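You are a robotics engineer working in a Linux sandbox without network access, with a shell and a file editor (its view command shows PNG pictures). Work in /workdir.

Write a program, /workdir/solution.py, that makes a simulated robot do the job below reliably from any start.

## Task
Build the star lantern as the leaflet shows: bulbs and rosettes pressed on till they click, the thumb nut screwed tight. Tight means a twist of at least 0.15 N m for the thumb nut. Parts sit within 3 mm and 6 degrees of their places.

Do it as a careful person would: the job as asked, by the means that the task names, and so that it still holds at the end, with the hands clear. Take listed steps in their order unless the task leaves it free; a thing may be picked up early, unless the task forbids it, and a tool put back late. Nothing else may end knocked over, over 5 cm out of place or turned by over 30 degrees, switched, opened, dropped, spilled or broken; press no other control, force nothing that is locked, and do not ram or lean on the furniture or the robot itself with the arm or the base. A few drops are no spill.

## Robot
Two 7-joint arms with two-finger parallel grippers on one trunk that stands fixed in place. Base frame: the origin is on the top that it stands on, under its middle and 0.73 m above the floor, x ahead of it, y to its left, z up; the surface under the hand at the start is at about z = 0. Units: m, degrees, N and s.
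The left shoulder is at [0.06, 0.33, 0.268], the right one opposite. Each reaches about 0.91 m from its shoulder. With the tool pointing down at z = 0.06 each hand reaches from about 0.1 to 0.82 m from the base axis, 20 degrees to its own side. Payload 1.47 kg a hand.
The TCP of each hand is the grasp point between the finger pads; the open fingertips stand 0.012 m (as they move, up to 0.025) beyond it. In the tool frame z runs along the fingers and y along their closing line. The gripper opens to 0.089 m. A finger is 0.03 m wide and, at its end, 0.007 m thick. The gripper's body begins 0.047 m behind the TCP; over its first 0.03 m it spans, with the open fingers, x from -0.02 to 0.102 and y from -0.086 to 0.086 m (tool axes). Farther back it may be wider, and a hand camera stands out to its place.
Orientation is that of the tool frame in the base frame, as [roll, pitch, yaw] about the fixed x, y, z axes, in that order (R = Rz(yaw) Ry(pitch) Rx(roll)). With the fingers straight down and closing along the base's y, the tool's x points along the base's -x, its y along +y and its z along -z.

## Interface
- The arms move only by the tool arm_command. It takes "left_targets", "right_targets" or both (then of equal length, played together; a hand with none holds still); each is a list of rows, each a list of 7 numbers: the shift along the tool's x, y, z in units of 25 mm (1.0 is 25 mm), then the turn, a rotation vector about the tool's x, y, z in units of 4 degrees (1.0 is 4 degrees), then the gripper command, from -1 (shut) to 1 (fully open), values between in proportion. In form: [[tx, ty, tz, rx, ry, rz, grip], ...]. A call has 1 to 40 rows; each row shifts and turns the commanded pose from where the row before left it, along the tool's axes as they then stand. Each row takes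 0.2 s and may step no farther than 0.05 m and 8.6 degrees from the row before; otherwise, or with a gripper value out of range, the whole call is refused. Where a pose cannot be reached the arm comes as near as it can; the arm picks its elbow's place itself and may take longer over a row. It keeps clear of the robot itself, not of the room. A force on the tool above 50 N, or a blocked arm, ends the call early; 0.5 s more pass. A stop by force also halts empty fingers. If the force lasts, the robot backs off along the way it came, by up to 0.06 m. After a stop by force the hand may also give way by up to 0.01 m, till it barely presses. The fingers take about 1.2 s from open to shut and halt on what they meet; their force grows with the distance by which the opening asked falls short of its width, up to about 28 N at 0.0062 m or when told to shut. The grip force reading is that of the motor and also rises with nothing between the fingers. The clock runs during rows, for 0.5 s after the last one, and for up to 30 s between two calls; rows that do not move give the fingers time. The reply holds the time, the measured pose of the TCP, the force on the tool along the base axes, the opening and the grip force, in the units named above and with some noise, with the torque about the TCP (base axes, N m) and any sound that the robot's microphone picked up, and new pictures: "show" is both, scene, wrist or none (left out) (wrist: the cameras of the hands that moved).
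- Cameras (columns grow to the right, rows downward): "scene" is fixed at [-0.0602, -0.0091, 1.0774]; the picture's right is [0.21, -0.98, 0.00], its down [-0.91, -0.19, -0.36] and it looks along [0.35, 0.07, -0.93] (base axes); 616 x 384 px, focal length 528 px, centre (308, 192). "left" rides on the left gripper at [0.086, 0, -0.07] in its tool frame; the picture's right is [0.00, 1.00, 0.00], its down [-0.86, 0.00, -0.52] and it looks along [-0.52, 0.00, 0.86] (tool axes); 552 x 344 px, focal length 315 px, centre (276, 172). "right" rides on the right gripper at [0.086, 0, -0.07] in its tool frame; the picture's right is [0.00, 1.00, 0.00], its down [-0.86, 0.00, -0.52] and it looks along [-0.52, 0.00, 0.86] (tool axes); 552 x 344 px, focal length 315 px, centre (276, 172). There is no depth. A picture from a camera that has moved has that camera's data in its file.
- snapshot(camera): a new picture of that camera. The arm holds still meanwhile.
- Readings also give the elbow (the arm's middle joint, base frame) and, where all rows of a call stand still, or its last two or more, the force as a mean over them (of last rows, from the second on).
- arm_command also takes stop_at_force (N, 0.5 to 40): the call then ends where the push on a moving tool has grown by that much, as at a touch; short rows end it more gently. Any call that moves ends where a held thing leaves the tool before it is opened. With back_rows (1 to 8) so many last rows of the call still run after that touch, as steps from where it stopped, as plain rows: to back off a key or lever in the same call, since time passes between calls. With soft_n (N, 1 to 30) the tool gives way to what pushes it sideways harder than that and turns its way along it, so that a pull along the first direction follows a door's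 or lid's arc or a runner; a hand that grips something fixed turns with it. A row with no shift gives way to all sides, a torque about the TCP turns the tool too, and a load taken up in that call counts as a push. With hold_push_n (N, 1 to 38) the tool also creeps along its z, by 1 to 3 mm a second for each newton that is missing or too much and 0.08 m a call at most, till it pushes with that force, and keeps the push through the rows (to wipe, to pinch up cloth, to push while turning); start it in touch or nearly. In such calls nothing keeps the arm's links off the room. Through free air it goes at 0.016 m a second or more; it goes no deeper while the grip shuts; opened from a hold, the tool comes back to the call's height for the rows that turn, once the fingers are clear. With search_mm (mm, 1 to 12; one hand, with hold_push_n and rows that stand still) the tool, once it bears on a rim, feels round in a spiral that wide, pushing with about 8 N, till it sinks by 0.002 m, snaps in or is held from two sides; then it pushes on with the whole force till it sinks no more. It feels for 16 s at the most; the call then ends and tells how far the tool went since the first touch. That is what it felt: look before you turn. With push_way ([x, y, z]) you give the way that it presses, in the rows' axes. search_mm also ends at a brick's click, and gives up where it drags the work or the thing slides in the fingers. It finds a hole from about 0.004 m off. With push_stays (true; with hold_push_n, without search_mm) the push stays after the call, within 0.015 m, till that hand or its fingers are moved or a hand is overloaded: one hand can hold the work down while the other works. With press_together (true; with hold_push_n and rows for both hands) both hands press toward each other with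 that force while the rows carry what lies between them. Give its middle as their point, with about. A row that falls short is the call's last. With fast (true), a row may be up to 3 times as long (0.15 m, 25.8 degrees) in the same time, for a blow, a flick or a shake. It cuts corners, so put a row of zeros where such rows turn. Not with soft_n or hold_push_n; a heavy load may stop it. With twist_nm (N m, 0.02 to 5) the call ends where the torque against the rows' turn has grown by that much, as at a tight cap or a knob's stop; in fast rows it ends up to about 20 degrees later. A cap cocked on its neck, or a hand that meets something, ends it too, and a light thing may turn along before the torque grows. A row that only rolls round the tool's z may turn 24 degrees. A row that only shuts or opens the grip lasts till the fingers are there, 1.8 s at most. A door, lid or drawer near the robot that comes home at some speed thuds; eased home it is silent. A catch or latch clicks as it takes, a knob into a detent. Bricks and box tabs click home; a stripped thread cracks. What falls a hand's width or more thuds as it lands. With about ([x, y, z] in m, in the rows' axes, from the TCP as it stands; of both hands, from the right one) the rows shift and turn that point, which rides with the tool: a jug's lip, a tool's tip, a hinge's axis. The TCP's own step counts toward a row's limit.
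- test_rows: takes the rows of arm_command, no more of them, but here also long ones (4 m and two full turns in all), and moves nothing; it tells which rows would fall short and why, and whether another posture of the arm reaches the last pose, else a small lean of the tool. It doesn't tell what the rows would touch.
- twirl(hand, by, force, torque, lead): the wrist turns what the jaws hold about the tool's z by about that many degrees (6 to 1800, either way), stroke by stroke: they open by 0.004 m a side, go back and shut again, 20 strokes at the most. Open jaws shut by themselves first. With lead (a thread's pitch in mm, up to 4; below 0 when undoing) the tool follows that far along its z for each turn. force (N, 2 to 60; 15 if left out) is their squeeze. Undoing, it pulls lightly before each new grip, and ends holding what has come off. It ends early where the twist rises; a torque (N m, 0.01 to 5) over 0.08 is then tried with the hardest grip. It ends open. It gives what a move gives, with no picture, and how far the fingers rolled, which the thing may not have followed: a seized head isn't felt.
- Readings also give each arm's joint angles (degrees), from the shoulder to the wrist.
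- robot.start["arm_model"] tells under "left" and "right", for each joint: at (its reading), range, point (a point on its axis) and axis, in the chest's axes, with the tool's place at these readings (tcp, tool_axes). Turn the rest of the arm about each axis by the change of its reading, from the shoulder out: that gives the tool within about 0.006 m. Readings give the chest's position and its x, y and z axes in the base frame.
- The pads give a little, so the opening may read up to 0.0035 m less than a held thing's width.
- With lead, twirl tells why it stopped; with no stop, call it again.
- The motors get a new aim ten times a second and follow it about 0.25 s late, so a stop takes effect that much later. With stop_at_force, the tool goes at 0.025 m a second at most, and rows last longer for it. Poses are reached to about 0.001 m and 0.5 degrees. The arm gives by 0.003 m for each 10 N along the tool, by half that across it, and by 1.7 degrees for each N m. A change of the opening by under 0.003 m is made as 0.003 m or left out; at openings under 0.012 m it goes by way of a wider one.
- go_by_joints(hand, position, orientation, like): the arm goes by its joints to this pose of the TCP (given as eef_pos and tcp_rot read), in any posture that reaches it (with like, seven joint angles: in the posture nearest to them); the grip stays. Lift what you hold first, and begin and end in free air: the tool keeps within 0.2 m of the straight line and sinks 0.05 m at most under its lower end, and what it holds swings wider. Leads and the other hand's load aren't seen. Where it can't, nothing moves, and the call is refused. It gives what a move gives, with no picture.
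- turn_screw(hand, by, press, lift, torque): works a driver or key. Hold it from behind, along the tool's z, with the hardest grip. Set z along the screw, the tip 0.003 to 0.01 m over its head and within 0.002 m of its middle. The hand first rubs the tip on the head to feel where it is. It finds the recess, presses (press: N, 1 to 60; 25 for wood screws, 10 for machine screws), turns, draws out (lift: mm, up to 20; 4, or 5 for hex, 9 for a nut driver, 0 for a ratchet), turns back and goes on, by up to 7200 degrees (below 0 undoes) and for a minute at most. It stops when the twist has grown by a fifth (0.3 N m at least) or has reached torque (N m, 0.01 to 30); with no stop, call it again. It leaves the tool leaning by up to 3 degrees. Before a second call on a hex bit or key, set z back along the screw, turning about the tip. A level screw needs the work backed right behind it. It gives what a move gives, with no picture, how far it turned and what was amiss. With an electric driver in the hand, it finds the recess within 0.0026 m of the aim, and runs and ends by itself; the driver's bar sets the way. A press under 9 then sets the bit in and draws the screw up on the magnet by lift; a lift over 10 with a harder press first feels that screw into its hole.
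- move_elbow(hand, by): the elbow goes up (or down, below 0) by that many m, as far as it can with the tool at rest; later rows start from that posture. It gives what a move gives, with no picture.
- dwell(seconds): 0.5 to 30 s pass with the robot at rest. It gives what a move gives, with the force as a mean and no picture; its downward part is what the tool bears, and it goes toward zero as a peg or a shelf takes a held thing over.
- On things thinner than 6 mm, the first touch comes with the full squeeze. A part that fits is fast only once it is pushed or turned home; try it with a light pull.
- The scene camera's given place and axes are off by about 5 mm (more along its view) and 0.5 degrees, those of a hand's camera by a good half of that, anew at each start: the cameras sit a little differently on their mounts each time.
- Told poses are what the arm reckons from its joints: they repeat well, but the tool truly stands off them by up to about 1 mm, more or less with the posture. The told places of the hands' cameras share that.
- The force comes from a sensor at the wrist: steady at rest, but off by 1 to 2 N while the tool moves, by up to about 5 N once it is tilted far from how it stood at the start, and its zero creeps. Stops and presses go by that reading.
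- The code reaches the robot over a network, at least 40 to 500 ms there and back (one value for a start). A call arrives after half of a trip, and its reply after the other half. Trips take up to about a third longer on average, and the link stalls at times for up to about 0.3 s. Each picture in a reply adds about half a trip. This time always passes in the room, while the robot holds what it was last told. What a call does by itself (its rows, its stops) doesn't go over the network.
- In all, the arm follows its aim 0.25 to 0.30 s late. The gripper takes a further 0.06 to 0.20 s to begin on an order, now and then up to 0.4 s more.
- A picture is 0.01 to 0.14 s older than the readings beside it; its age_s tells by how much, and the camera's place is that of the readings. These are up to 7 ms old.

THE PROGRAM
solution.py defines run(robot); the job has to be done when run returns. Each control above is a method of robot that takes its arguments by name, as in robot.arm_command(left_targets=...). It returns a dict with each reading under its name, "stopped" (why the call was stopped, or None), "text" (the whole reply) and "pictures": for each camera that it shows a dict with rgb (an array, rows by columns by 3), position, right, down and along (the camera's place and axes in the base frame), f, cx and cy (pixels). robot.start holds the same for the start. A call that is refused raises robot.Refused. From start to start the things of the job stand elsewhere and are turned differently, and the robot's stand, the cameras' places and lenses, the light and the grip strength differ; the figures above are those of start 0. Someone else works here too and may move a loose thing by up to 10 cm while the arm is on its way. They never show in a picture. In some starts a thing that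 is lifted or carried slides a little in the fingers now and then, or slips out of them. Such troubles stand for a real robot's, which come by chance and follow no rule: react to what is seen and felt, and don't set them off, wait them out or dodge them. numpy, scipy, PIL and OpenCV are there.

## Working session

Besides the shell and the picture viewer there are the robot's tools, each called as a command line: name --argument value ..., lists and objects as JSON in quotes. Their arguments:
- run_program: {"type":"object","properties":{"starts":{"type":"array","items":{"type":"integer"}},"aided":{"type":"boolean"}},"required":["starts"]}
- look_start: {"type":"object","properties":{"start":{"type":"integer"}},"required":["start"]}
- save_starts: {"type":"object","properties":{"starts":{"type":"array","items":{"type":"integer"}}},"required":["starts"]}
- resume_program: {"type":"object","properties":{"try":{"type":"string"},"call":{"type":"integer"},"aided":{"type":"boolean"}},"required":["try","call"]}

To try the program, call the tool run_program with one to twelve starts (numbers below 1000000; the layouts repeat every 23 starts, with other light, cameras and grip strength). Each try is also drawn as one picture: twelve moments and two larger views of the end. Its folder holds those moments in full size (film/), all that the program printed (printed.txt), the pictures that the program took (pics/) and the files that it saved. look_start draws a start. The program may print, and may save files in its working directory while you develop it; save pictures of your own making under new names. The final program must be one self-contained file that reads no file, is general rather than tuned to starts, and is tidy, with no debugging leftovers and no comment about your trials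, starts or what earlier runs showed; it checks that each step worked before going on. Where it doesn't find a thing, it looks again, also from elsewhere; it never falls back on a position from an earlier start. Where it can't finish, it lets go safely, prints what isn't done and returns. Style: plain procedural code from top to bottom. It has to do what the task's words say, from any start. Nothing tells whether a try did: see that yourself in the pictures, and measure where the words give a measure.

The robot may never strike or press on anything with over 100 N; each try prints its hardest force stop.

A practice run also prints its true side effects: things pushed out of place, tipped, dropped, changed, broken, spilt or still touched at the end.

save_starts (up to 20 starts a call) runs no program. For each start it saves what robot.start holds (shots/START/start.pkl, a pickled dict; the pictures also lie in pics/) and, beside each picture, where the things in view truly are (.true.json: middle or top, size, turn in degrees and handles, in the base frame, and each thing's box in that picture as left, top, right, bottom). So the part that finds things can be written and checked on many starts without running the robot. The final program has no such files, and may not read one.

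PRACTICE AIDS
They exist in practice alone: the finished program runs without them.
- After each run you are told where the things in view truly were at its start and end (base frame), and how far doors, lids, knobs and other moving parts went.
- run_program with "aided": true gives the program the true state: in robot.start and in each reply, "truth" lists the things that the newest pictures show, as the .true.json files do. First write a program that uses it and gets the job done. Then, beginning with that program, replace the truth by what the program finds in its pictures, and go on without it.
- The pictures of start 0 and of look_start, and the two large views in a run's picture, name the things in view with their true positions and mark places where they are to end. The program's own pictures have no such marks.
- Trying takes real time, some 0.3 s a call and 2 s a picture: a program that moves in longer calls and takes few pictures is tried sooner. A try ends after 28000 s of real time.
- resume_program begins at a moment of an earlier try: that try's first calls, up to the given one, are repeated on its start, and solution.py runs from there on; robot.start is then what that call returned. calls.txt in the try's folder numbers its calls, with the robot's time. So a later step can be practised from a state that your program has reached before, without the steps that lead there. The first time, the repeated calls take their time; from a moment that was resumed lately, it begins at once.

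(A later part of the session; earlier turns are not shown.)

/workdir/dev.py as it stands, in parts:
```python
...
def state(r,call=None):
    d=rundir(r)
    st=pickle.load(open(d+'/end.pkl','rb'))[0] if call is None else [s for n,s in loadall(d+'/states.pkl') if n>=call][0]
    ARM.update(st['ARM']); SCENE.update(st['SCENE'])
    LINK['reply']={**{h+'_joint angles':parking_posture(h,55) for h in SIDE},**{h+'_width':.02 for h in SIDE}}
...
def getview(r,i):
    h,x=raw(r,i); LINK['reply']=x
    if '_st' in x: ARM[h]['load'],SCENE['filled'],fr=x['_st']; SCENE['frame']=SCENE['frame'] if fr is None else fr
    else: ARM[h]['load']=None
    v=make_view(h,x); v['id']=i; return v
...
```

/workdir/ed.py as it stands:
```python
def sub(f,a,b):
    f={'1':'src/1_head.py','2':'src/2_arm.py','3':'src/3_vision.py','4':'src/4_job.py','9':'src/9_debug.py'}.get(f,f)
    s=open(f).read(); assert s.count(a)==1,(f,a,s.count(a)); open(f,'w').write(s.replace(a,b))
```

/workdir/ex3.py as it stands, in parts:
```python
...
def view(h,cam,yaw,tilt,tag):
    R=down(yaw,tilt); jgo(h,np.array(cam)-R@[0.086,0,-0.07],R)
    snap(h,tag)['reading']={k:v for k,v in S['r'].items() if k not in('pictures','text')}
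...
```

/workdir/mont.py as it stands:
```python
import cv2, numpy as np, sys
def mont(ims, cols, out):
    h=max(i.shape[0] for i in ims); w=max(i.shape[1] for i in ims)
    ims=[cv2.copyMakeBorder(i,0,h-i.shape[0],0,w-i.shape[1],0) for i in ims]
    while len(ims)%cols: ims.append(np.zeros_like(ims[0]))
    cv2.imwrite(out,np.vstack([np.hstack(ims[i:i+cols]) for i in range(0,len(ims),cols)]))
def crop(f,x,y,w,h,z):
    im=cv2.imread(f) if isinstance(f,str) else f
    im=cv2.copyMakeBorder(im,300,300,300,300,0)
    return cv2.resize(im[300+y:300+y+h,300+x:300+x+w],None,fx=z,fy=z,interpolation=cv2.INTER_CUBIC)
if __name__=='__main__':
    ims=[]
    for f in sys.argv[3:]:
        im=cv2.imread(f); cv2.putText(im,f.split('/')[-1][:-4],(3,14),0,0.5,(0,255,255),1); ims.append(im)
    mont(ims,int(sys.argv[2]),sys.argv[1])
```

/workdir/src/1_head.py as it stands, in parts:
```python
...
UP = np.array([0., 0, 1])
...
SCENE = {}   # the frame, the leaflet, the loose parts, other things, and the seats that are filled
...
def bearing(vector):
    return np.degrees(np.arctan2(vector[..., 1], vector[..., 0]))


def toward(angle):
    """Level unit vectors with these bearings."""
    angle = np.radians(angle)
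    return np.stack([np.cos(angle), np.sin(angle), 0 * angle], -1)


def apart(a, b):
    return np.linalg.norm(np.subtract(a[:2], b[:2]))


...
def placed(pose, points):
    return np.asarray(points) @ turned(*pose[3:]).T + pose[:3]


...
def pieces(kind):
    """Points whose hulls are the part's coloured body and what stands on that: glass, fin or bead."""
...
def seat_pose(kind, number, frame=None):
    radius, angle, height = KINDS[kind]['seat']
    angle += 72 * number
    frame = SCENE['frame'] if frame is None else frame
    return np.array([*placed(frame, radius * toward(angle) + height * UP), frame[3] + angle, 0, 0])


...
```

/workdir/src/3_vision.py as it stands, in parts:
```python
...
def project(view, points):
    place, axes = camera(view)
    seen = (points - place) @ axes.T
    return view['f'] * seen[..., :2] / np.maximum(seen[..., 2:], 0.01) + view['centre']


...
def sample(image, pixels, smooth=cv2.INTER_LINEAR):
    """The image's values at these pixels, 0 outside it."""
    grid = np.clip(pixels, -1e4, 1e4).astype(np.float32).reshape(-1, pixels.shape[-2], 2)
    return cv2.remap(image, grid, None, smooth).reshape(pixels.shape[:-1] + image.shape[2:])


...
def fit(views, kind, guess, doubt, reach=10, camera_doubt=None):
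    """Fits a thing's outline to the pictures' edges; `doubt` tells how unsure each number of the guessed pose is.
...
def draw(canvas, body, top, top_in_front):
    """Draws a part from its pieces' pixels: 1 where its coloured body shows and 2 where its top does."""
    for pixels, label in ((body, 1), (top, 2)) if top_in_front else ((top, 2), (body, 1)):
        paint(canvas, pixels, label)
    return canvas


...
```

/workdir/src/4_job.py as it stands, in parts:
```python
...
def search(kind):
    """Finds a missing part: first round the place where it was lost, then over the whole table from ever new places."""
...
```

```bash
cd /workdir && cat dev.py; cat sm.sh lg.sh t19.py
```

```text
import pickle,zlib,glob,sys,time,json
_src=''.join(open(f'src/{f}.py').read() for f in ('1_head','2_arm','3_vision','4_job'))
_src=_src.replace("    return (np.min(gaps, 0) - radii).min(1)","    LINK['gaps']=(np.array(gaps)-radii).min(2).T; LINK['which']=(np.min(gaps,0)-radii).argmin(1)+6\n    return (np.min(gaps, 0) - radii).min(1)")
exec(_src)
from mont import mont,crop
np.set_printoptions(precision=1,suppress=True,linewidth=220)
def loadall(f):
    out=[]
    with open(f,'rb') as h:
        while True:
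            try: out.append(pickle.load(h))
            except EOFError: return out
def rundir(r): return sorted(glob.glob(f'runs/*{r}'))[-1]
def state(r,call=None):
    d=rundir(r)
    st=pickle.load(open(d+'/end.pkl','rb'))[0] if call is None else [s for n,s in loadall(d+'/states.pkl') if n>=call][0]
    ARM.update(st['ARM']); SCENE.update(st['SCENE'])
    LINK['reply']={**{h+'_joint angles':parking_posture(h,55) for h in SIDE},**{h+'_width':.02 for h in SIDE}}
_C={}
def raw(r,i):
    f=f'{rundir(r)}/views{i//60}.pkl'
    if f not in _C:
        if len(_C)>4: _C.clear()
        _C[f]={n:(h,z) for n,h,z in loadall(f)}
    h,z=_C[f][i]; return h,pickle.loads(zlib.decompress(z))
def getview(r,i):
    h,x=raw(r,i); LINK['reply']=x
    if '_st' in x: ARM[h]['load'],SCENE['filled'],fr=x['_st']; SCENE['frame']=SCENE['frame'] if fr is None else fr
    else: ARM[h]['load']=None
    v=make_view(h,x); v['id']=i; return v
def fits(r): return pickle.load(open(rundir(r)+'/end.pkl','rb'))[1]
def pic(r,i):
    h,x=raw(r,i); im=x['pictures'][h]['rgb'][...,::-1].copy(); cv2.putText(im,str(i),(3,14),0,.5,(0,255,255),1); return im
def mm(p): return np.array(p)*[1e3,1e3,1e3,1,1,1][:len(p)]
def overlay(v,kind,pose,size=330,reach=3,pad=1.5,label=''):
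    G=[(project(v,placed(pose,P)),*find_edges(v,c,project(v,placed(pose,P)),N,reach)) for c,P,N in outline(v,kind,pose)]
    U,E,f,vis=[np.concatenate(x) for x in zip(*G)]
    m=(U.max(0)+U.min(0))/2; w=int(min(np.ptp(U,axis=0).max()*pad,560)); o=np.clip((m-w/2).astype(int),-290,[552,344]); Z=size/w
    im=(255*np.clip(v['rgb'][...,::-1]/255.,0,1)**.7).astype('u1'); im[cv2.morphologyEx(v['free'],cv2.MORPH_GRADIENT,np.ones((2,2)))>0]=(0,128,255)
    im=crop(im,*o,w,w,Z)
    for u in U: cv2.circle(im,tuple(np.round((u-o+.5)*Z-.5).astype(int).tolist()),1,(255,255,0),-1)
    for u in E[f]: cv2.circle(im,tuple(np.round((u-o+.5)*Z-.5).astype(int).tolist()),1,(255,0,255),-1)
    cv2.putText(im,label,(3,14),0,.5,(0,255,255),1)
    return im
def why(hand,p,R,opening,ignore=None,outward=55):
    q,ok=postures(hand,np.array([p]),np.array([R])); b=body_balls(hand,q,opening); room_to_things(b,ignore)
    print(hand,ok,np.round(q[0]),'robot',[round(1000*room_to_robot(hand,b,parking_posture(OTHER[hand],o))[0]) for o in (55,20,130)],'table,posts,leaf,wall,side,ring',np.round(1000*LINK['gaps'][0]),LINK['which'])
# short summary of a log
grep -E 'PICK|picked|SET_DOWN|PUT_ON|REFIND|SURVEY|short|heard|end press|end tight|Error:|REFUSED|fall short|left the|stopped' runs/*$1/log.txt | grep -v -E ': touch$|TIGHTEN' | sed -E 's/ +/ /g; s/^ ?([0-9]+) [0-9.]+ /\1 /; s/^([0-9]+) PICK (...)[a-z ]* \[ ?(-?[0-9]+)[.0-9]* (-?[0-9]+).*/| \1 \2(\3,\4)/; s/^[0-9]+ picked None.*/FAIL/; s/^[0-9]+ picked (.).*/\1/; s/^[0-9]+ SET_DOWN.*/dn/; s/^[0-9]+ PUT_ON.*/on/; s/^[0-9]+ short ([-0-9.]*).*/s\1/; s/.*search_mm.*heard: snap.*/srch+snap/; s/.*search_mm.*/srch/; s/.*would fall short.*/unreach/; s/^([0-9]+) .*left the tool.*/SLIP@\1/;  s/.*torque grew.*/seat/; s/^([0-9]+) .*(stopped.*)/\1 \2/; s/.*, ([-0-9]*)\.[0-9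]\] .*heard: (.*)/\2\1/; s/^[0-9]+ end [a-z_]* //; s/^[0-9]+ REFIND.*/REFIND/; s/^[0-9]+ SURVEY_VIEWS/SURVEY/' | uniq | grep -v '^True$' | cut -c1-140 | tr '\n' ' ' | sed -E 's/on s[0-9.]* /on /g' | cut -c1-${2:-2200}; echo
# log between calls
awk -v a=$2 -v b=$3 '$1+0>=a && $1+0<=b' runs/*$1/log.txt | grep -v loose | sed -E "s/ +/ /g; s/\{'show': 'wrist'\}//; s/^ ?([0-9]+) [0-9.]+/\1/; s/\. arm_c //" | uniq | cut -c1-${4:-190}
from dev import *
import re,os
for d in sorted(glob.glob('runs/'+sys.argv[1]+'*')):
    r=d[5:]; L=open(d+'/log.txt').read().split('\n'); last=None; bad=False
    for l in L:
        m=re.match(r' *(\d+) +[\d.]+ +fit frame \[(\d+)\] \[([^\]]*)\].*share (.*)',l)
        if not m: continue
        n,v,p,s=int(m[1]),int(m[2]),np.array(m[3].split(),float),float(m[4])
        if v<19: continue
        if s<0.5:
            if not bad: bad=v
            continue
        if last is not None and (apart(p,last[2])>9):
            try:
                h,x=raw(r,last[1]); hd=x[h+'_tcp_rot']; tp=np.array(x[h+'_eef_pos'])*1e3
            except Exception as e: hd=[0,0,0]; tp=np.zeros(3);h='?'
            print(r,last[0],n,h[0],'d %.0f dir %.0f rot %.0f z %.0f'%(apart(p,last[2]),bearing(p[:2]-last[2][:2]),wrap(5*(p[3]-last[2][3]))/5,p[2]),'heading %.0f rel %.0f'%(hd[2],wrap(bearing(p[:2]-last[2][:2])-hd[2])),'tool from centre %.0f dir %.0f'%(apart(tp,last[2]),bearing(tp[:2]-last[2][:2])),'held' if x['_st'][0] else '')
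        last=(n,v,p); bad=False
```

```bash
cd /workdir && cat mont.py && cat > t36.py <<'E'
from dev import *
ims=[]
for r,i in [('023_start7',28),('023_start12',102),('023_start15',109),('023_start19',35),('023_start18',76),('023_start21',75),('023_start7',39),('023_start7',40)]:
    state(r); v=getview(r,i)
    pose,share=fit([v],'frame',SCENE['frame'],np.array([0.004,0.004,0.0002,2,0,0]))
    c=project(v,pose[:3]+0.02*UP); w=200
    im=(255*np.clip(v['rgb'][...,::-1]/255.,0,1)**.7).astype('u1')
    o=(c-w/2).astype(int)
    im=crop(im,*o,w,w,2)
    for k in range(5):
        u=(project(v,seat_pose('bulb',k,pose)[:3]+0.009*UP)-o+.5)*2
        cv2.circle(im,tuple(np.round(u).astype(int).tolist()),38,(255,255,0),1)
    cv2.putText(im,f'{r} {i}',(3,14),0,.5,(0,255,255),1)
    ims.append(im)
mont(ims,4)
E
python3 t36.py
```

```text
import cv2, numpy as np, sys
def mont(ims, cols, out):
    h=max(i.shape[0] for i in ims); w=max(i.shape[1] for i in ims)
    ims=[cv2.copyMakeBorder(i,0,h-i.shape[0],0,w-i.shape[1],0) for i in ims]
    while len(ims)%cols: ims.append(np.zeros_like(ims[0]))
    cv2.imwrite(out,np.vstack([np.hstack(ims[i:i+cols]) for i in range(0,len(ims),cols)]))
def crop(f,x,y,w,h,z):
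    im=cv2.imread(f) if isinstance(f,str) else f
    im=cv2.copyMakeBorder(im,300,300,300,300,0)
    return cv2.resize(im[300+y:300+y+h,300+x:300+x+w],None,fx=z,fy=z,interpolation=cv2.INTER_CUBIC)
if __name__=='__main__':
    ims=[]
    for f in sys.argv[3:]:
        im=cv2.imread(f); cv2.putText(im,f.split('/')[-1][:-4],(3,14),0,0.5,(0,255,255),1); ims.append(im)
    mont(ims,int(sys.argv[2]),sys.argv[1])Traceback (most recent call last):
  File "/workdir/t36.py", line 15, in <module>
    mont(ims,4)
    ~~~~^^^^^^^
TypeError: mont() missing 1 required positional argument: 'out'
```

```bash
cd /workdir && sed -i "s/def mont(ims, cols, out):/def mont(ims, cols, out='v\/a.png'):/" mont.py && python3 t36.py
```

```text
(no output)
```

View /workdir/v/a.png

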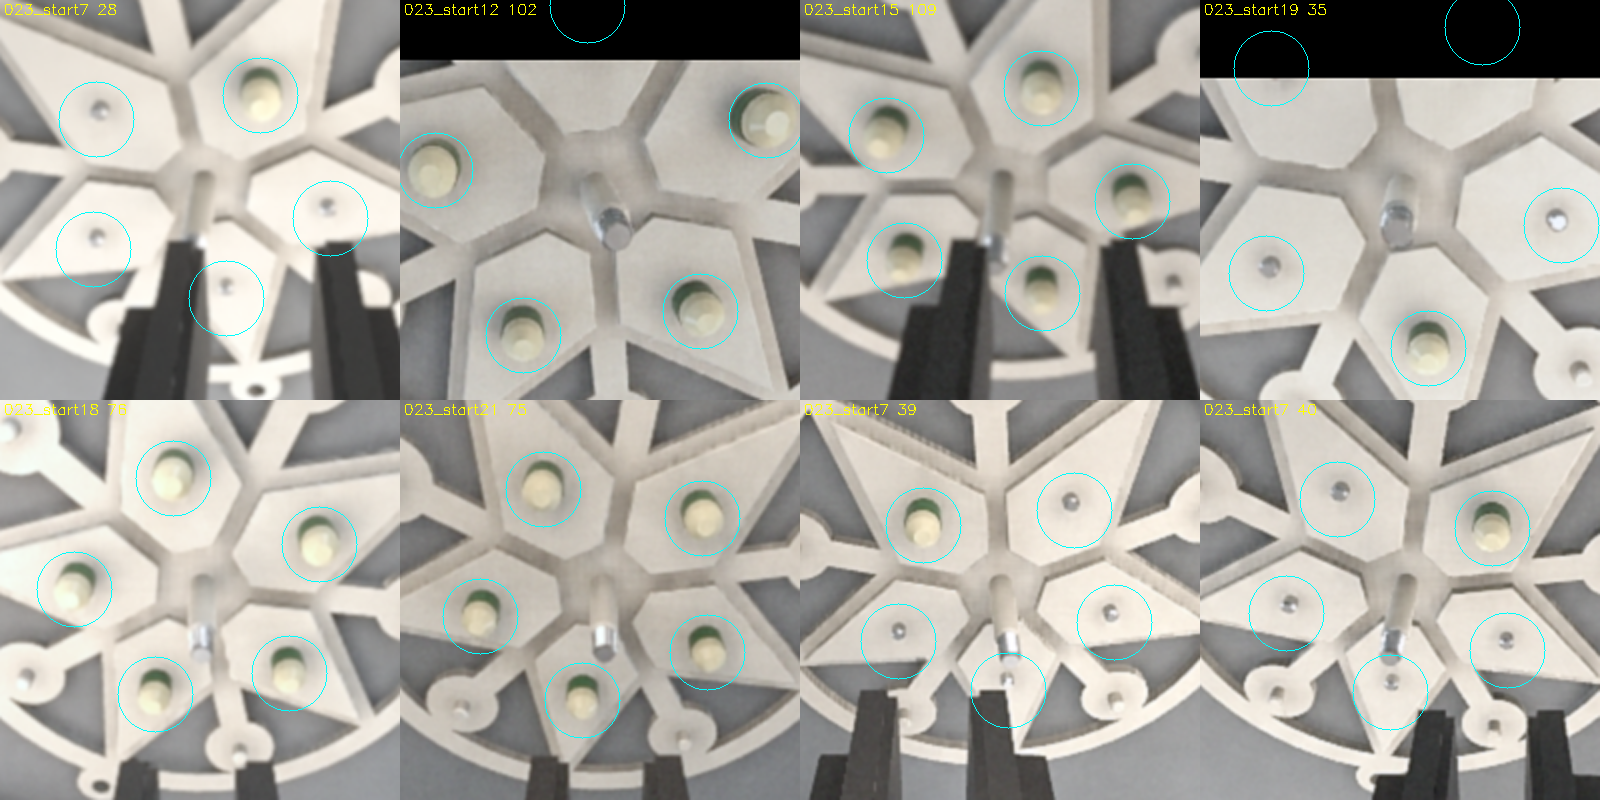

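```bash
cd /workdir && cat > t37.py <<'E'
from dev import *
import re
rows=[]
for d in sorted(glob.glob('runs/023*')):
    r=d[5:]; state(r)
    ids=sorted({int(m[1]) for m in re.finditer(r'shows bulb (\d+)',open(d+'/log.txt').read())})
    for i in ids[:3]:
        v=getview(r,i)
        pose,share=fit([v],'frame',SCENE['frame'],np.array([0.004,0.004,0.0002,2,0,0]))
        out=[]
        hsv=cv2.cvtColor(v['rgb'],cv2.COLOR_RGB2HSV)
        for k in range(5):
            sp=seat_pose('bulb',k,pose)
            e=(draw(np.zeros_like(v['free']),*[project(v,placed(sp,p)) for p in pieces('bulb')],True)==1)&(v['free']>0)
            if e.sum()<30: continue
            pad=np.median(sample(v['grey'],project(v,sp[:3]+0.014*toward(np.arange(0,360,20)))))
            rgb=v['rgb'][e]
            out.append('[g%.2f d%.2f h%3.0f s%.2f gr%+.2f]'%(v['green'][e].mean(),np.median(v['grey'][e])/pad,np.median(hsv[e][:,0]),np.median(hsv[e][:,1]),np.median(np.log(2*rgb[:,1]/(rgb[:,0]+rgb[:,2])))))
        print(r[4:],i,' '.join(sorted(out,key=lambda s:s[7:11])[:4]))
E
python3 t37.py
```

```text
start1 26 [g0.43 d0.42 h 97 s0.20 gr+0.17] [g0.00 d0.90 h 37 s0.10 gr+0.01] [g0.00 d0.93 h 37 s0.09 gr+0.01] [g0.00 d0.91 h 39 s0.06 gr+0.01]
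start1 39 [g0.25 d0.39 h 90 s0.19 gr+0.15] [g0.00 d0.45 h 84 s0.14 gr+0.10] [g0.00 d0.90 h 36 s0.10 gr+0.01] [g0.00 d0.90 h 36 s0.09 gr+0.01]
start1 50 [g0.16 d0.39 h 92 s0.17 gr+0.13] [g0.46 d0.36 h101 s0.21 gr+0.19] [g0.32 d0.47 h101 s0.17 gr+0.15] [g0.00 d0.96 h 35 s0.10 gr+0.01]
start12 26 [g0.26 d0.57 h 76 s0.18 gr+0.11] [g0.00 d0.92 h 34 s0.12 gr+0.01] [g0.00 d0.91 h 34 s0.11 gr+0.01] [g0.00 d0.92 h 36 s0.08 gr+0.01]
start12 35 [g0.56 d0.35 h 93 s0.27 gr+0.25] [g0.51 d0.44 h 89 s0.23 gr+0.19] [g0.00 d0.91 h 33 s0.10 gr+0.00] [g0.00 d0.93 h 35 s0.08 gr+0.01]
start12 46 [g0.21 d0.51 h 77 s0.18 gr+0.12] [g0.29 d0.55 h 75 s0.20 gr+0.13] [g0.00 d0.91 h 34 s0.12 gr+0.01] [g0.00 d0.92 h 34 s0.14 gr+0.01]
start15 26 [g0.34 d0.47 h 87 s0.19 gr+0.15] [g0.00 d0.95 h 35 s0.10 gr+0.01] [g0.00 d0.92 h 35 s0.10 gr+0.01] [g0.00 d0.91 h 33 s0.11 gr+0.01]
start15 35 [g0.18 d0.55 h 73 s0.12 gr+0.07] [g0.00 d0.91 h 36 s0.07 gr+0.01] [g0.00 d0.90 h 33 s0.10 gr+0.00]
start15 91 [g0.46 d0.48 h 84 s0.20 gr+0.14] [g0.49 d0.43 h 85 s0.25 gr+0.21] [g0.36 d0.53 h 81 s0.20 gr+0.14] [g0.00 d0.92 h 34 s0.10 gr+0.01]
start16 26 [g0.24 d0.40 h 86 s0.17 gr+0.12] [g0.00 d0.92 h 34 s0.12 gr+0.01] [g0.00 d0.91 h 35 s0.10 gr+0.01] [g0.00 d0.90 h 34 s0.11 gr+0.01]
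start16 76 [g0.32 d0.38 h 83 s0.17 gr+0.12] [g0.00 d0.55 h 82 s0.10 gr+0.07] [g0.00 d0.87 h 35 s0.11 gr+0.01] [g0.00 d0.88 h 33 s0.10 gr+0.01]
start16 92 [g0.06 d0.37 h 84 s0.17 gr+0.10] [g0.22 d0.42 h 76 s0.18 gr+0.13] [g0.00 d0.93 h 36 s0.10 gr+0.01] [g0.00 d0.91 h 36 s0.10 gr+0.01]
start17 26 [g0.24 d0.46 h 83 s0.14 gr+0.10] [g0.00 d0.91 h 38 s0.08 gr+0.01] [g0.00 d0.90 h 33 s0.09 gr+0.00]
start18 27 [g0.34 d0.49 h 89 s0.16 gr+0.13] [g0.00 d0.92 h 35 s0.10 gr+0.01] [g0.00 d0.90 h 35 s0.10 gr+0.01]
start18 38 [g0.45 d0.30 h 99 s0.22 gr+0.20] [g0.31 d0.41 h 92 s0.17 gr+0.14] [g0.00 d0.92 h 33 s0.12 gr+0.01] [g0.00 d0.91 h 34 s0.10 gr+0.01]
start18 47 [g0.33 d0.47 h 74 s0.22 gr+0.14] [g0.32 d0.51 h 74 s0.19 gr+0.13] [g0.08 d0.58 h 66 s0.20 gr+0.12] [g0.00 d0.93 h 33 s0.13 gr+0.01]
start19 26 [g0.29 d0.40 h 94 s0.15 gr+0.11] [g0.00 d0.95 h 38 s0.09 gr+0.01] [g0.00 d0.91 h 34 s0.10 gr+0.01] [g0.00 d0.93 h 36 s0.11 gr+0.01]
start19 35 [g0.06 d0.48 h 77 s0.12 gr+0.07] [g0.00 d0.89 h 36 s0.09 gr+0.01] [g0.00 d0.93 h 38 s0.08 gr+0.01]
start19 55 [g0.58 d0.30 h115 s0.26 gr+0.29] [g0.34 d0.39 h109 s0.18 gr+0.16] [g0.00 d0.89 h 35 s0.10 gr+0.01] [g0.00 d0.92 h 35 s0.10 gr+0.01]
start20 26 [g0.30 d0.43 h 72 s0.22 gr+0.15] [g0.00 d0.91 h 34 s0.11 gr+0.01] [g0.00 d0.92 h 35 s0.10 gr+0.01] [g0.00 d0.91 h 34 s0.12 gr+0.01]
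start20 41 [g0.54 d0.31 h 89 s0.29 gr+0.25] [g0.57 d0.35 h 93 s0.27 gr+0.24] [g0.36 d0.46 h 92 s0.16 gr+0.13] [g0.00 d0.90 h 36 s0.11 gr+0.01]
start20 50 [g0.38 d0.31 h 81 s0.28 gr+0.21] [g0.51 d0.32 h 88 s0.31 gr+0.25] [g0.50 d0.32 h 86 s0.32 gr+0.27] [g0.29 d0.41 h 75 s0.21 gr+0.14]
start21 26 [g0.39 d0.49 h 82 s0.22 gr+0.16] [g0.00 d0.92 h 34 s0.14 gr+0.01] [g0.00 d0.91 h 34 s0.12 gr+0.01] [g0.00 d0.93 h 34 s0.14 gr+0.01]
start21 45 [g0.50 d0.41 h 86 s0.26 gr+0.21] [g0.30 d0.52 h 68 s0.18 gr+0.11] [g0.00 d0.93 h 34 s0.11 gr+0.01] [g0.00 d0.94 h 35 s0.13 gr+0.01]
start21 62 [g0.06 d0.38 h 83 s0.15 gr+0.10] [g0.31 d0.44 h 96 s0.17 gr+0.14] [g0.06 d0.50 h 89 s0.17 gr+0.13] [g0.00 d0.89 h 33 s0.10 gr+0.00]
start22 28 [g0.25 d0.43 h 87 s0.15 gr+0.11] [g0.00 d0.91 h 36 s0.08 gr+0.01] [g0.00 d0.90 h 34 s0.10 gr+0.01]
start22 39 [g0.47 d0.35 h 87 s0.23 gr+0.19] [g0.29 d0.46 h 83 s0.17 gr+0.13] [g0.00 d0.89 h 33 s0.11 gr+0.01] [g0.00 d0.91 h 35 s0.10 gr+0.01]
start22 58 [g0.28 d0.38 h 82 s0.17 gr+0.13] [g0.22 d0.41 h 77 s0.14 gr+0.10] [g0.00 d0.50 h 65 s0.13 gr+0.07] [g0.00 d0.92 h 35 s0.09 gr+0.01]
start6 27 [g0.40 d0.44 h 89 s0.18 gr+0.15] [g0.00 d0.91 h 34 s0.12 gr+0.01] [g0.00 d0.92 h 35 s0.10 gr+0.01] [g0.00 d0.93 h 35 s0.10 gr+0.01]
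start6 38 [g0.63 d0.27 h 94 s0.31 gr+0.28] [g0.27 d0.42 h 79 s0.18 gr+0.12] [g0.00 d0.92 h 34 s0.12 gr+0.01] [g0.00 d0.90 h 35 s0.11 gr+0.01]
start6 49 [g0.37 d0.33 h 88 s0.20 gr+0.16] [g0.03 d0.38 h 84 s0.18 gr+0.14] [g0.00 d0.55 h 89 s0.14 gr+0.11] [g0.00 d0.91 h 34 s0.10 gr+0.01]
start7 28 [g0.13 d0.48 h 72 s0.14 gr+0.08] [g0.00 d0.93 h 36 s0.10 gr+0.01] [g0.00 d0.92 h 36 s0.10 gr+0.01] [g0.00 d0.91 h 35 s0.11 gr+0.01]
start7 82 [g0.44 d0.46 h 90 s0.19 gr+0.16] [g0.23 d0.59 h 77 s0.14 gr+0.09] [g0.00 d0.91 h 36 s0.11 gr+0.01] [g0.00 d0.91 h 36 s0.11 gr+0.01]
start7 136 [g0.48 d0.45 h 87 s0.22 gr+0.17] [g0.40 d0.56 h 76 s0.17 gr+0.11] [g0.26 d0.64 h 67 s0.15 gr+0.08] [g0.00 d0.90 h 34 s0.10 gr+0.01]
```

```bash
cd /workdir && cat > t38.py <<'E'
from dev import *
ims=[]
for r,i in [('023_start7',28),('023_start15',109),('023_start19',35),('023_start18',76),('023_start16',76),('023_start22',61),('023_start7',3),('023_start12',2),('023_start21',6)]:
    state(r); v=getview(r,i)
    hue,s,val=cv2.split(cv2.cvtColor(v['rgb'],cv2.COLOR_RGB2HSV)); vivid=s*val/(val+10)
    m=(hue>62)&(hue<175)&(vivid>0.09)
    im=(255*np.clip(v['rgb'][...,::-1]/255.,0,1)**.7).astype('u1'); im[m]=(255,0,255)
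    cv2.putText(im,f'{r} {i}',(3,14),0,.5,(0,255,255),1)
    ims.append(im)
mont(ims,3)
E
python3 t38.py
```

```text
(no output)
```

View /workdir/v/a.png

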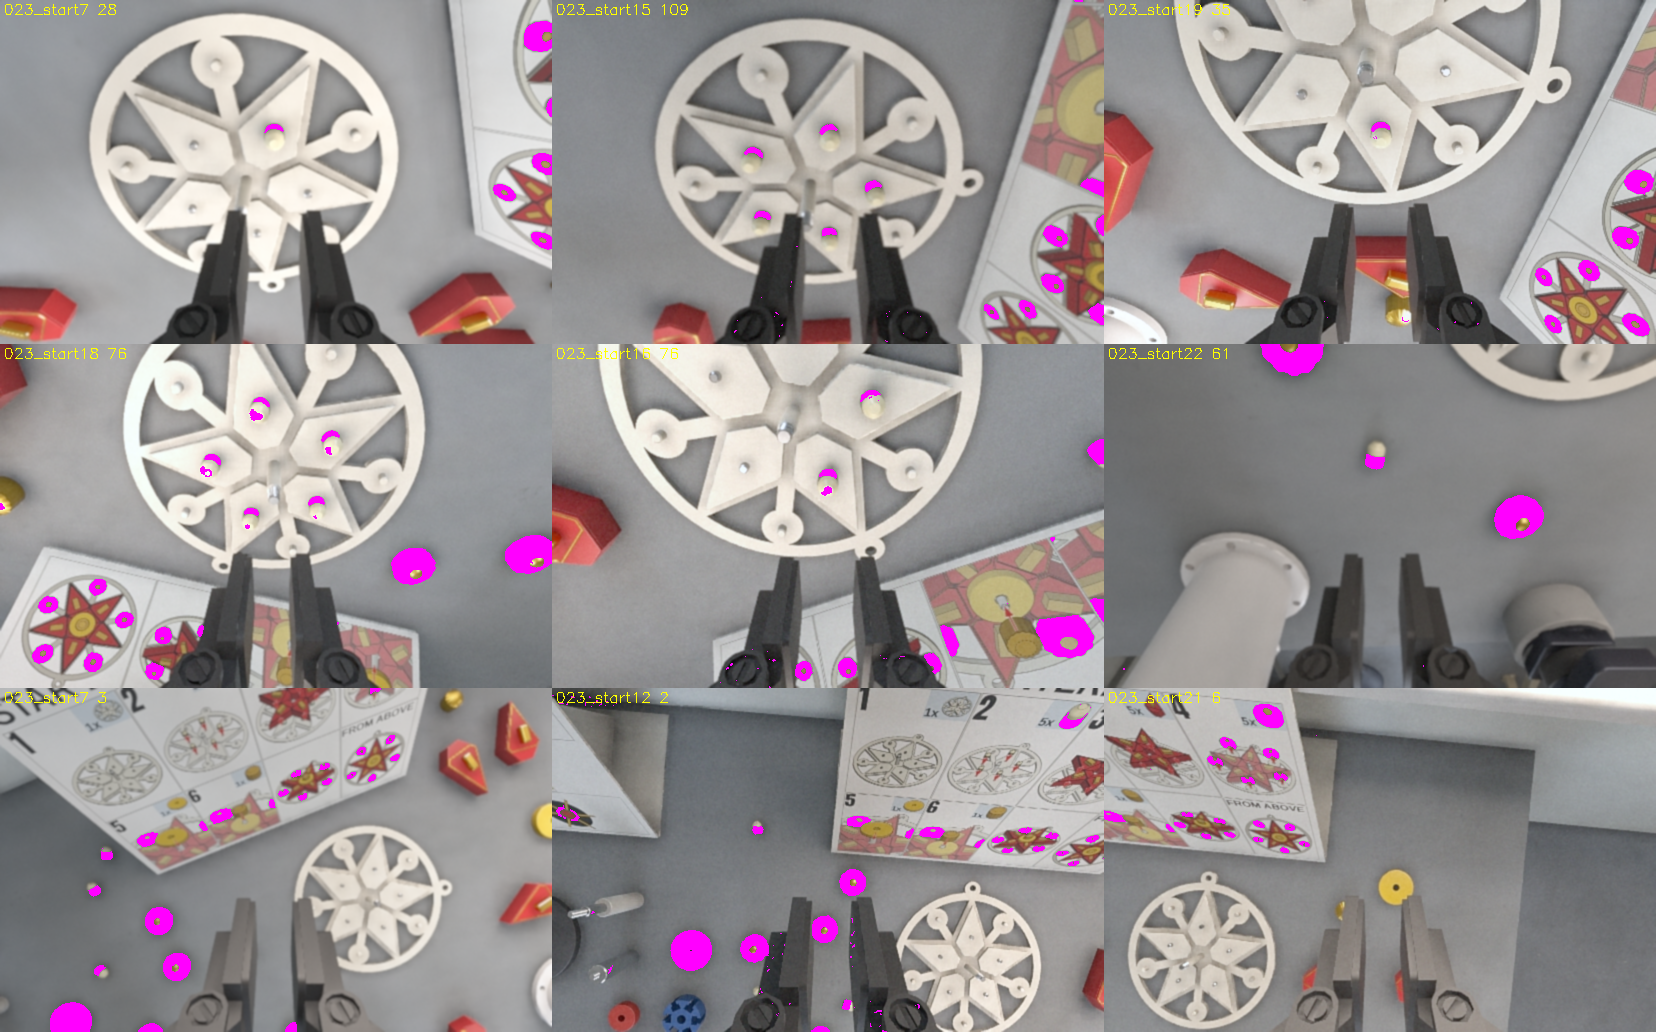

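```bash
cd /workdir && cat ed.py && python3 - <<'E'
from ed import sub
sub('3',"""    view['red'] = np.float32(((hue < 20)""","""    view['dull green'] = np.float32((hue > 62) & (hue < 175) & (vivid > 0.09) & (value < 190))
    view['red'] = np.float32(((hue < 20)""")
sub('1',"count=5, colour='green', clicks=True, width=0.014","count=5, colour='dull green', clicks=True, width=0.014")
E
bash sm.sh 023_start17; bash lg.sh 023_start17 95 245 | grep -v -E "^[0-9]+ (\. go_by|l |r |view)" | cut -c1-200 | tail -50
```

```text
def sub(f,a,b):
    f={'1':'src/1_head.py','2':'src/2_arm.py','3':'src/3_vision.py','4':'src/4_job.py','9':'src/9_debug.py'}.get(f,f)
    s=open(f).read(); assert s.count(a)==1,(f,a,s.count(a)); open(f,'w').write(s.replace(a,b))
SURVEY 0 | 61 bul(176,125) r dn | 79 bul(240,185) r on s2.3 SURVEY 0 134 PICK RESCUE [397.7 24. 15. ] SURVEY 1 SURVEY -1 SURVEY 2 | 224 bul(544,340) l dn 

147 SURVEY_VIEWS 1
147 ranked 3 -> 3 [('l', 0.21, None, None)]
150 ranked 3 -> 3 [('l', 0.06, None, None)]
153 ranked 3 -> 3 [('l', 0.09, None, None)]
156 ranked 3 -> 3 [('l', 0.11, None, None)]
159 ranked 3 -> 3 [('r', 0.34, None, None)]
163 ranked 3 -> 3 [('r', 0.06, None, None)]
166 ranked 3 -> 3 [('r', 0.09, None, None)]
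169 ranked 3 -> 3 [('r', 0.11, None, None)]
172 end survey_views [{'hand': 'left', 'place': array([0.3, 0.5, 0.5]), 'axes': array([[ 1. , -0.3, -0. ],
172 SURVEY_VIEWS -1
172 ranked 3 -> 3 [('l', 0.31, None, None)]
176 ranked 3 -> 3 [('l', 0.06, None, None)]
179 ranked 3 -> 3 [('l', 0.06, None, None)]
182 ranked 3 -> 3 [('l', 0.06, None, None)]
185 ranked 3 -> 3 [('r', 0.31, None, None)]
189 ranked 3 -> 3 [('r', 0.06, None, None)]
192 ranked 3 -> 3 [('r', 0.06, None, None)]
195 ranked 3 -> 3 [('r', 0.06, None, None)]
198 end survey_views [{'hand': 'left', 'place': array([0.4, 0.4, 0.5]), 'axes': array([[-0.4, -0.9, -0. ],
198 SURVEY_VIEWS 2
198 ranked 3 -> 3 [('l', 0.38, None, None)]
202 ranked 3 -> 3 [('l', 0.06, None, None)]
205 ranked 3 -> 3 [('l', 0.08, None, None)]
208 ranked 3 -> 3 [('l', 0.11, None, None)]
211 ranked 3 -> 3 [('r', 0.38, None, None)]
215 ranked 3 -> 3 [('r', 0.06, None, None)]
218 ranked 3 -> 3 [('r', 0.08, None, None)]
221 ranked 3 -> 3 [('r', 0.11, None, None)]
224 end survey_views [{'hand': 'left', 'place': array([0.3, 0.6, 0.5]), 'axes': array([[ 0.8, 0.6, -0. ],
224 PICK bulb [544.2 340.1 7. 48. 90. 0. ]
224 ranked 336 -> 9 [('l', 4.9, 90, -20)]
230 fit bulb [65] [545.3 340.7 7. 42.9 90. 0. ] moved [1.4 0.5 0. 6.9 0. 0. ] share 0.94
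230 ranked 1 -> 1 [('l', 0.94, 90, -20)]
232 fit bulb [65, 66] [545.5 340.7 7.3 43.9 90. 0. ] moved [ 0.2 -0.1 0.3 1. 0. 0. ] share 0.89
236 picked left [ 9. -9. 22.9]
236 SET_DOWN left
236 ranked 384 -> 219 [('l', 0.12, 0, 0)]
236 ranked 384 -> 197 [('l', 2.87, None, None)]
236 ranked 384 -> 219 [('l', 0.12, 0, 0)]
236 ranked 384 -> 197 [('l', 2.87, None, None)]
236 ranked 384 -> 219 [('l', 0.12, 0, 0)]
236 ranked 384 -> 197 [('l', 2.87, None, None)]
236 SET_DOWN left
236 ranked 384 -> 219 [('l', 0.12, 0, 0)]
236 ranked 384 -> 197 [('l', 2.87, None, None)]
236 ranked 384 -> 219 [('l', 0.12, 0, 0)]
236 ranked 384 -> 197 [('l', 2.87, None, None)]
236 ranked 384 -> 219 [('l', 0.12, 0, 0)]
236 ranked 384 -> 197 [('l', 2.87, None, None)]
```

```bash
cd /workdir && python3 t19.py 023; for s in 20 6 15 18 21; do echo == $s; grep -n -E "stopped" runs/023_start$s/log.txt | grep -v -E "touch|torque grew" | cut -c1-260; done
```

```text
023_start18 106 160 l d 11 dir -5 rot -6 z 0 heading -148 rel 143 tool from centre 48 dir -149 
023_start20 193 230 l d 10 dir 19 rot -3 z 0 heading -165 rel -177 tool from centre 48 dir -139 
023_start21 145 198 r d 22 dir 41 rot 16 z 1 heading -41 rel 82 tool from centre 48 dir 139 held
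023_start21 255 293 l d 12 dir 140 rot 15 z 0 heading -151 rel -69 tool from centre 47 dir -134 held
023_start21 364 371 r d 9 dir 160 rot -0 z -0 heading -76 rel -125 tool from centre 48 dir -48 held
== 20
1068: 197  322.1     . arm_c l [318.3 -18.9  53.2] F [-0.8, 0.5, 1.1]  w 0.0   heard: snap | stops so far: 1, the hardest at 58 N | stopped in row 3 (left hand): the force on the tool passed its limit at 58 N (the readings are from after the stop); the command
== 6
920: 110  168.9     . arm_c l [308.4 -26.1  54.2] F [-2.0, 1.5, 3.5]  w 0.0   heard: snap | stops so far: 1, the hardest at 56 N | stopped in row 3 (left hand): the force on the tool passed its limit at 56 N (the readings are from after the stop); the commande
1379: 368  573.3     . go_by l [ 264.7 -187.9  140.1] F [-0.2, 0.3, 0.5]  w 0.0 (array([  64,   22,    5,  103,   -2,   55, -107]), 'LIKE', array([ 55.,   0.,   0., 132.,  -0.,  48., -92.]))  stops so far: 1, the hardest at 56 N | stopped (left hand): the held
== 15
911: 107  152.6     . arm_c l [339.4 -19.7  52.6] F [0.5, 0.4, 0.6]  w 0.0   heard: snap | stops so far: 1, the hardest at 59 N | stopped in row 3 (left hand): the force on the tool passed its limit at 59 N (the readings are from after the stop); the commanded
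== 18
920: 110  163.7     . arm_c l [320.2 -78.4  53.5] F [-0.7, 0.7, 1.0]  w 0.0   head pan, tilt: [-13.1, 64.1] | heard: snap | stops so far: 1, the hardest at 50 N | stopped in row 3 (left hand): the force on the tool passed its limit at 50 N (the readings are fr
== 21
```

```bash
cd /workdir && bash lg.sh 023_start20 192 199; echo; bash lg.sh 023_start6 105 112; echo; bash lg.sh 023_start1 100 112; echo; bash lg.sh 023_start21 143 156;  echo; bash lg.sh 023_start21 253 266; echo;  bash lg.sh 023_start21 362 374
```

```text
193 l [316.3 -18. 140. ] F [0.0, 0.2, -0.4] w 20.8  
193 view 42 left
193 fit frame [42] [352.4 13.2 0.4 6.4 0. 0. ] moved [-0. -0. -0. 0. 0. 0.] share 0.99
194 l [317.2 -18.5 67.8] F [0.1, 0.0, -0.2] w 20.8 
195 l [317.1 -18.3 67.4] F [0.0, 0.1, -0.4] w 0.0 
196 l [320. -22.2 64. ] F [-0.1, -0.1, -0.4] w 0.0 
197 l [318.3 -18.9 53.2] F [-0.8, 0.5, 1.1] w 0.0 heard: snap | stops so far: 1, the hardest at 58 N | stopped in row 3 (left hand): the force on the tool passed its limit at 58 N (the readi
198 l [320.2 -22.9 64.2] F [-0.2, 0.2, -0.3] w 0.0 stops so far: 1, the hardest at 58 N
199 l [319.5 -22.8 140.7] F [-0.1, -0.1, -0.7] w 0.0 stops so far: 1, the hardest at 58 N
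199 end press_home True
199 end put_on None
199 PICK bulb [148.9 -20.5 7. 324. 90. 0. ]
199 ranked 336 -> 183 [('l', 0.24, 0, 0)]

106 l [307.2 -25.8 139.3] F [-0.4, 0.0, -0.1] w 20.8  
106 view 28 left
106 fit frame [28] [345.9 2.1 0.7 359.4 0. 0. ] moved [-0. -0. 0. -0. 0. 0.] share 1.00
107 l [306.5 -25.5 67.3] F [-0.7, -0.1, 0.0] w 20.8 
108 l [307.4 -25.8 67.2] F [-0.4, 0.0, 0.0] w 0.0 
109 l [310.2 -29.8 64.1] F [-0.3, 0.1, 0.0] w 0.0 
110 l [308.4 -26.1 54.2] F [-2.0, 1.5, 3.5] w 0.0 heard: snap | stops so far: 1, the hardest at 56 N | stopped in row 3 (left hand): the force on the tool passed its limit at 56 N (the readi
111 l [309.5 -30.1 64.1] F [-0.4, 0.1, -0.2] w 0.0 stops so far: 1, the hardest at 56 N
112 l [309.7 -29.4 140.3] F [-0.4, 0.0, -0.1] w 0.0 stops so far: 1, the hardest at 56 N
112 end press_home True
112 end put_on None
112 PICK bulb [285.3 170.5 7. 96. 90. 0. ]
112 ranked 336 -> 204 [('r', 0.41, 0, 0)]

100 l [317.4 44.9 138.9] F [0.1, 0.3, 0.0] w 20.8 
102 l [317.4 44.9 138.9] F [0.1, 0.4, -0.2] w 20.8  
102 view 27 left
102 fit frame [27] [273.2 63.6 0.5 265.4 0. 0. ] moved [-0. -0. 0. -0. 0. 0.] share 1.00
103 l [317.6 44.8 66.1] F [0.0, 0.5, -0.2] w 20.8 
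104 l [317.5 45.1 66.2] F [0.0, 0.4, 0.1] w 0.0 
105 l [320.1 41.7 62.9] F [0.0, 0.4, 0.4] w 0.0 
106 l [318.5 44.7 54. ] F [1.0, 0.7, 10.9] w 0.0 
107 l [318.6 44.6 53.8] F [0.1, 1.7, 19.0] w 0.0 
108 l [318.4 45.1 52.6] F [-1.7, 1.4, 25.3] w 0.0 heard: snap
109 l [320.6 42.2 63. ] F [0.3, 0.1, 0.3] w 0.0 
110 l [320.5 41.4 139.1] F [0.5, 0.2, 0.0] w 0.0 
110 end press_home True
110 end put_on None
110 PICK bulb [486.6 412.2 7. 180. 90. 0. ]
110 ranked 336 -> 90 [('l', 1.29, 0, 0)]
111 l [320.5 41.4 138.7] F [0.7, 0.2, 0.2] w 24.8 
112 . go_by l [461.6 412.2 139.9] F [0.3, 0.4, 0.1] w 24.8 [ -8 -7 -4 141 0 42 168] 

143 r [332.4 25. 140. ] F [-0.2, 0.7, 0.6] w 13.5  
143 view 32 right
143 fit frame [32] [368.2 -6.8 0.2 354.4 0. 0. ] moved [-0. 0.5 -0.1 0. 0. 0. ] share 1.00
144 r [332. 24.5 51.8] F [-0.5, 0.2, 0.3] w 13.5 
145 r [331.9 24.5 52.1] F [-0.4, 0.5, 0.3] w 13.5  
145 view 33 right
145 fit frame [33] [368.3 -6.8 -0. 354.5 0. 0. ] moved [ 0.1 0. -0.2 0. 0. 0. ] share 1.00
146 r [331.9 24.5 48.2] F [-0.2, 0.3, 0.4] w 13.5 
146 short 9.7 [-0.5 -0.4]
147 r [333.4 24. 42.7] F [-0.2, -1.3, 3.9] w 13.3 {'stop_at_force': 8} 
148 r [333.2 24. 42.5] F [1.1, -1.0, 9.4] w 13.3 
149 r [333.1 23.9 42.4] F [0.4, -1.0, 12.7] w 13.3 
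149 short 3.9 [ 0.9 -0.8]
150 r [332.4 22.8 42.8] F [-0.3, 0.4, 0.3] w 13.3 
150 short 4.3 [-0. -2.1]
151 r [332.4 23.2 140.3] F [0.1, 0.4, 0.3] w 13.3 
151 SET_DOWN right
151 ranked 320 -> 303 [('r', 0.11, 0, None)]
151 ranked 384 -> 218 [('r', 0.13, 330, 0)]
151 ranked 384 -> 231 [('r', 0.28, None, None)]
152 . go_by r [226.6 109.7 140.1] F [-0.2, 0.3, 0.3] w 13.3 [ 66 6 3 125 -1 49 100] 
154 r [225.2 109.9 39.9] F [0.0, 0.1, 0.2] w 13.3 
155 r [225.2 110.1 25.7] F [-0.2, 0.5, 0.8] w 13.3 {'stop_at_force': 2} stopped in row 16 (right hand): touch
156 r [225.1 110. 25.8] F [-0.3, 0.3, 0.5] w 20.0 

253 l [351. -28.3 48.5] F [0.6, 0.2, -0.4] w 14.0 
253 short 8.7 [0.2 0.5]
254 l [350.9 -28.3 42.2] F [0.3, -0.2, -0.2] w 14.0 {'stop_at_force': 8} 
254 short 2.4 [0.1 0.5]
255 l [350.9 -28.3 42.2] F [0.4, -0.3, -0.3] w 14.0  
255 view 53 left
255 fit frame [53] [383.6 6.1 0.3 370.9 0. 0. ] moved [-0.2 -0.1 0.2 -0. 0. 0. ] share 1.00
256 l [351.4 -29. 42. ] F [1.2, 0.2, -0.3] w 21.3 heard: snap
257 l [350.8 -28.8 139.8] F [0.5, -0.1, -0.4] w 21.3 
257 end put_on None
257 PICK bulb [177.9 304.4 7. 72. 90. 0. ]
257 ranked 336 -> 28 [('r', 5.46, 90, 50)]
258 r [ 213.5 -547. 408.7] F [-0.2, 0.1, 0.3] w 28.9 
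259 . go_by l [211.5 547.1 408.8] F [0.7, 0.2, -0.4] w 21.3 [-55 -38 0 120 0 98 0] 
260 . go_by r [282.9 279.7 139.5] F [-0.4, 2.0, 1.7] w 28.9 [ 51 54 6 60 42 86 -118] 
262 r [283.2 279.7 139.9] F [-0.5, 1.8, 1.9] w 28.9  
262 view 54 right
262 fit bulb [54] [179.6 304.8 7. 82.8 90. 0. ] moved [-0.2 0.9 -0. -1.2 0. 0. ] share 0.97
262 ranked 1 -> 0 []
262 picked None FAILED
262 PICK bulb [266. 111.3 7. 216. 90. 0. ]
262 ranked 336 -> 210 [('r', 0.12, 0, 0)]
263 r [283.3 279.7 139.8] F [-0.4, 1.8, 1.8] w 24.7 
264 . go_by r [245.9 96.2 139.7] F [0.0, 0.1, 0.5] w 24.7 [ 64 4 4 129 -4 44 -146] 
266 r [246. 96.2 139.9] F [0.0, -0.1, 0.7] w 24.7  
266 view 55 right
266 fit bulb [55] [265.7 110.5 7. 212.2 90. 0. ] moved [ 0.1 -0.4 0. -3.8 0. 0. ] share 0.85
266 ranked 1 -> 1 [('r', 0.01, 0, 0)]

362 r [405.3 -20.1 139.5] F [-0.2, 0.4, 0.4] w 14.0  
362 view 70 right
362 fit frame [70] [372.8 15.9 0.1 383. 0. 0. ] moved [-0.2 -0.1 -0.1 0.1 0. 0. ] share 1.00
363 r [404.8 -20.3 52.1] F [-0.2, 0.4, 0.5] w 14.0 
364 r [404.7 -20.3 51.9] F [-0.6, 0.3, 0.6] w 14.0  
364 view 71 right
364 fit frame [71] [372.5 15.8 0. 383. 0. 0. ] moved [-0.3 -0.2 -0.1 -0. 0. 0. ] share 0.99
365 r [404.9 -20.2 47.7] F [-0.2, 0.5, 0.7] w 14.0 
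365 short 8.8 [ 0.9 -0.1]
366 r [405.6 -19.8 45.1] F [-1.8, -1.2, 6.7] w 14.0 {'stop_at_force': 8} 
367 r [405.5 -19.7 45.1] F [-1.9, -1.2, 11.5] w 14.0 
367 short 6.2 [1.5 0.5]
368 r [394.4 -19.3 39.9] F [-0.3, -8.1, 13.2] w 14.0 {'hold_push_n': 9, 'search_mm': 3} the right tool went since the first touch: [-0.0112, 0.0001, -0.0051]
369 r [394. -17.2 40.5] F [-0.3, -0.8, 0.2] w 14.0 
370 r [394.5 -16.5 41.7] F [-0.2, -1.1, 0.5] w 14.0 
370 short 2.8 [-9.2 3.9]
371 r [394.4 -16.5 41.6] F [0.1, -0.5, 0.3] w 14.0  
371 view 72 right
371 fit frame [72] [363.6 19.1 -0.3 382.6 0. 0. ] moved [-8.9 3.3 -0.3 -0.4 0. 0. ] share 1.00
372 r [394.4 -16.5 41.6] F [0.0, 0.2, 0.5] w 20.8 
373 r [393.7 -17.2 140.1] F [-0.3, 0.4, 0.3] w 20.8 
373 MOUNTED? bulb 4
374 r [393.8 -17.2 140.2] F [-0.1, 0.3, 0.4] w 20.8  
374 view 73 right
374 fit frame [73] [363.9 19.3 -0. 382.6 0. 0. ] moved [0.3 0.2 0.2 0. 0. 0. ] share 1.00
374 shows bulb 73 True 0.33 110
374 PRESS_HOME right bulb 4
374 ranked 40 -> 38 [('r', 0.1, 0, None)]
```

```bash
cd /workdir && cat > t39.py <<'E'
from dev import *
import re
ev=[]
for d in sorted(glob.glob('runs/02[2-9]*')+glob.glob('runs/017*')+glob.glob('runs/03*')):
    try: L=open(d+'/log.txt').read().split('\n')
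    except: continue
    fr=None; cur=None; pend=[]
    for l in L:
        m=re.match(r' *(\d+) +[\d.]+ +fit frame \[(\d+)\] \[([^\]]*)\].*share (.*)',l)
        if m and float(m[4])>0.5:
            p=np.array(m[3].split(),float)
            for e in pend: e['moved']=apart(p,e['fr'])
            pend=[]; fr=p
        m=re.match(r' *(\d+) +[\d.]+ +PRESS_HOME (\w+) (\w+)',l)
        if m: cur=dict(run=d[5:],n=int(m[1]),hand=m[2][0],kind=m[3],spike=0,tp=None,moved=-1)
        m=re.match(r' *(\d+) +[\d.]+ +\. arm_c . \[([^\]]*)\]',l)
        if m and cur is not None:
            p=np.array(m[2].split(),float)
            if p[2]<60 and cur['tp'] is None: cur['tp']=p; cur['fr']=fr
            m2=re.search(r'passed its limit at (\d+)',l)
            if m2: cur['spike']=int(m2[1])
        if 'end press_home' in l and cur is not None:
            if cur['tp'] is not None: ev.append(cur); pend.append(cur)
            cur=None
ev=[e for e in ev if e['kind']=='bulb']
for e in ev: e['dir']=bearing(e['tp'][:2]-e['fr'][:2])
print(len(ev))
for a in range(-180,180,10):
    E=[e for e in ev if a<=e['dir']<a+10]
    print(a,len(E),' '.join('%s:%s(%.0f m%.0f s%d)'%(e['run'],e['hand'],e['dir'],e['moved'],e['spike']) for e in E if e['spike'] or e['moved']>4))
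E
python3 t39.py
```

```text
98
-180 2 
-170 4 
-160 0 
-150 4 023_start15:l(-150 m8 s59) 023_start18:l(-148 m11 s50) 023_start6:l(-143 m9 s56)
-140 4 017_start0:r(-140 m107 s0) 022_start13:l(-136 m9 s62) 023_start20:l(-137 m10 s58)
-130 0 
-120 0 
-110 0 
-100 5 
-90 6 
-80 7 017_start9:l(-70 m76 s0)
-70 5 
-60 0 
-50 1 
-40 1 
-30 4 
-20 2 
-10 7 017_start12:l(-6 m25 s0)
0 7 
10 0 
20 1 
30 0 
40 2 
50 2 
60 6 
70 7 
80 0 
90 0 
100 0 
110 3 
120 3 
130 7 
140 5 
150 3 
160 0 
170 0 
```

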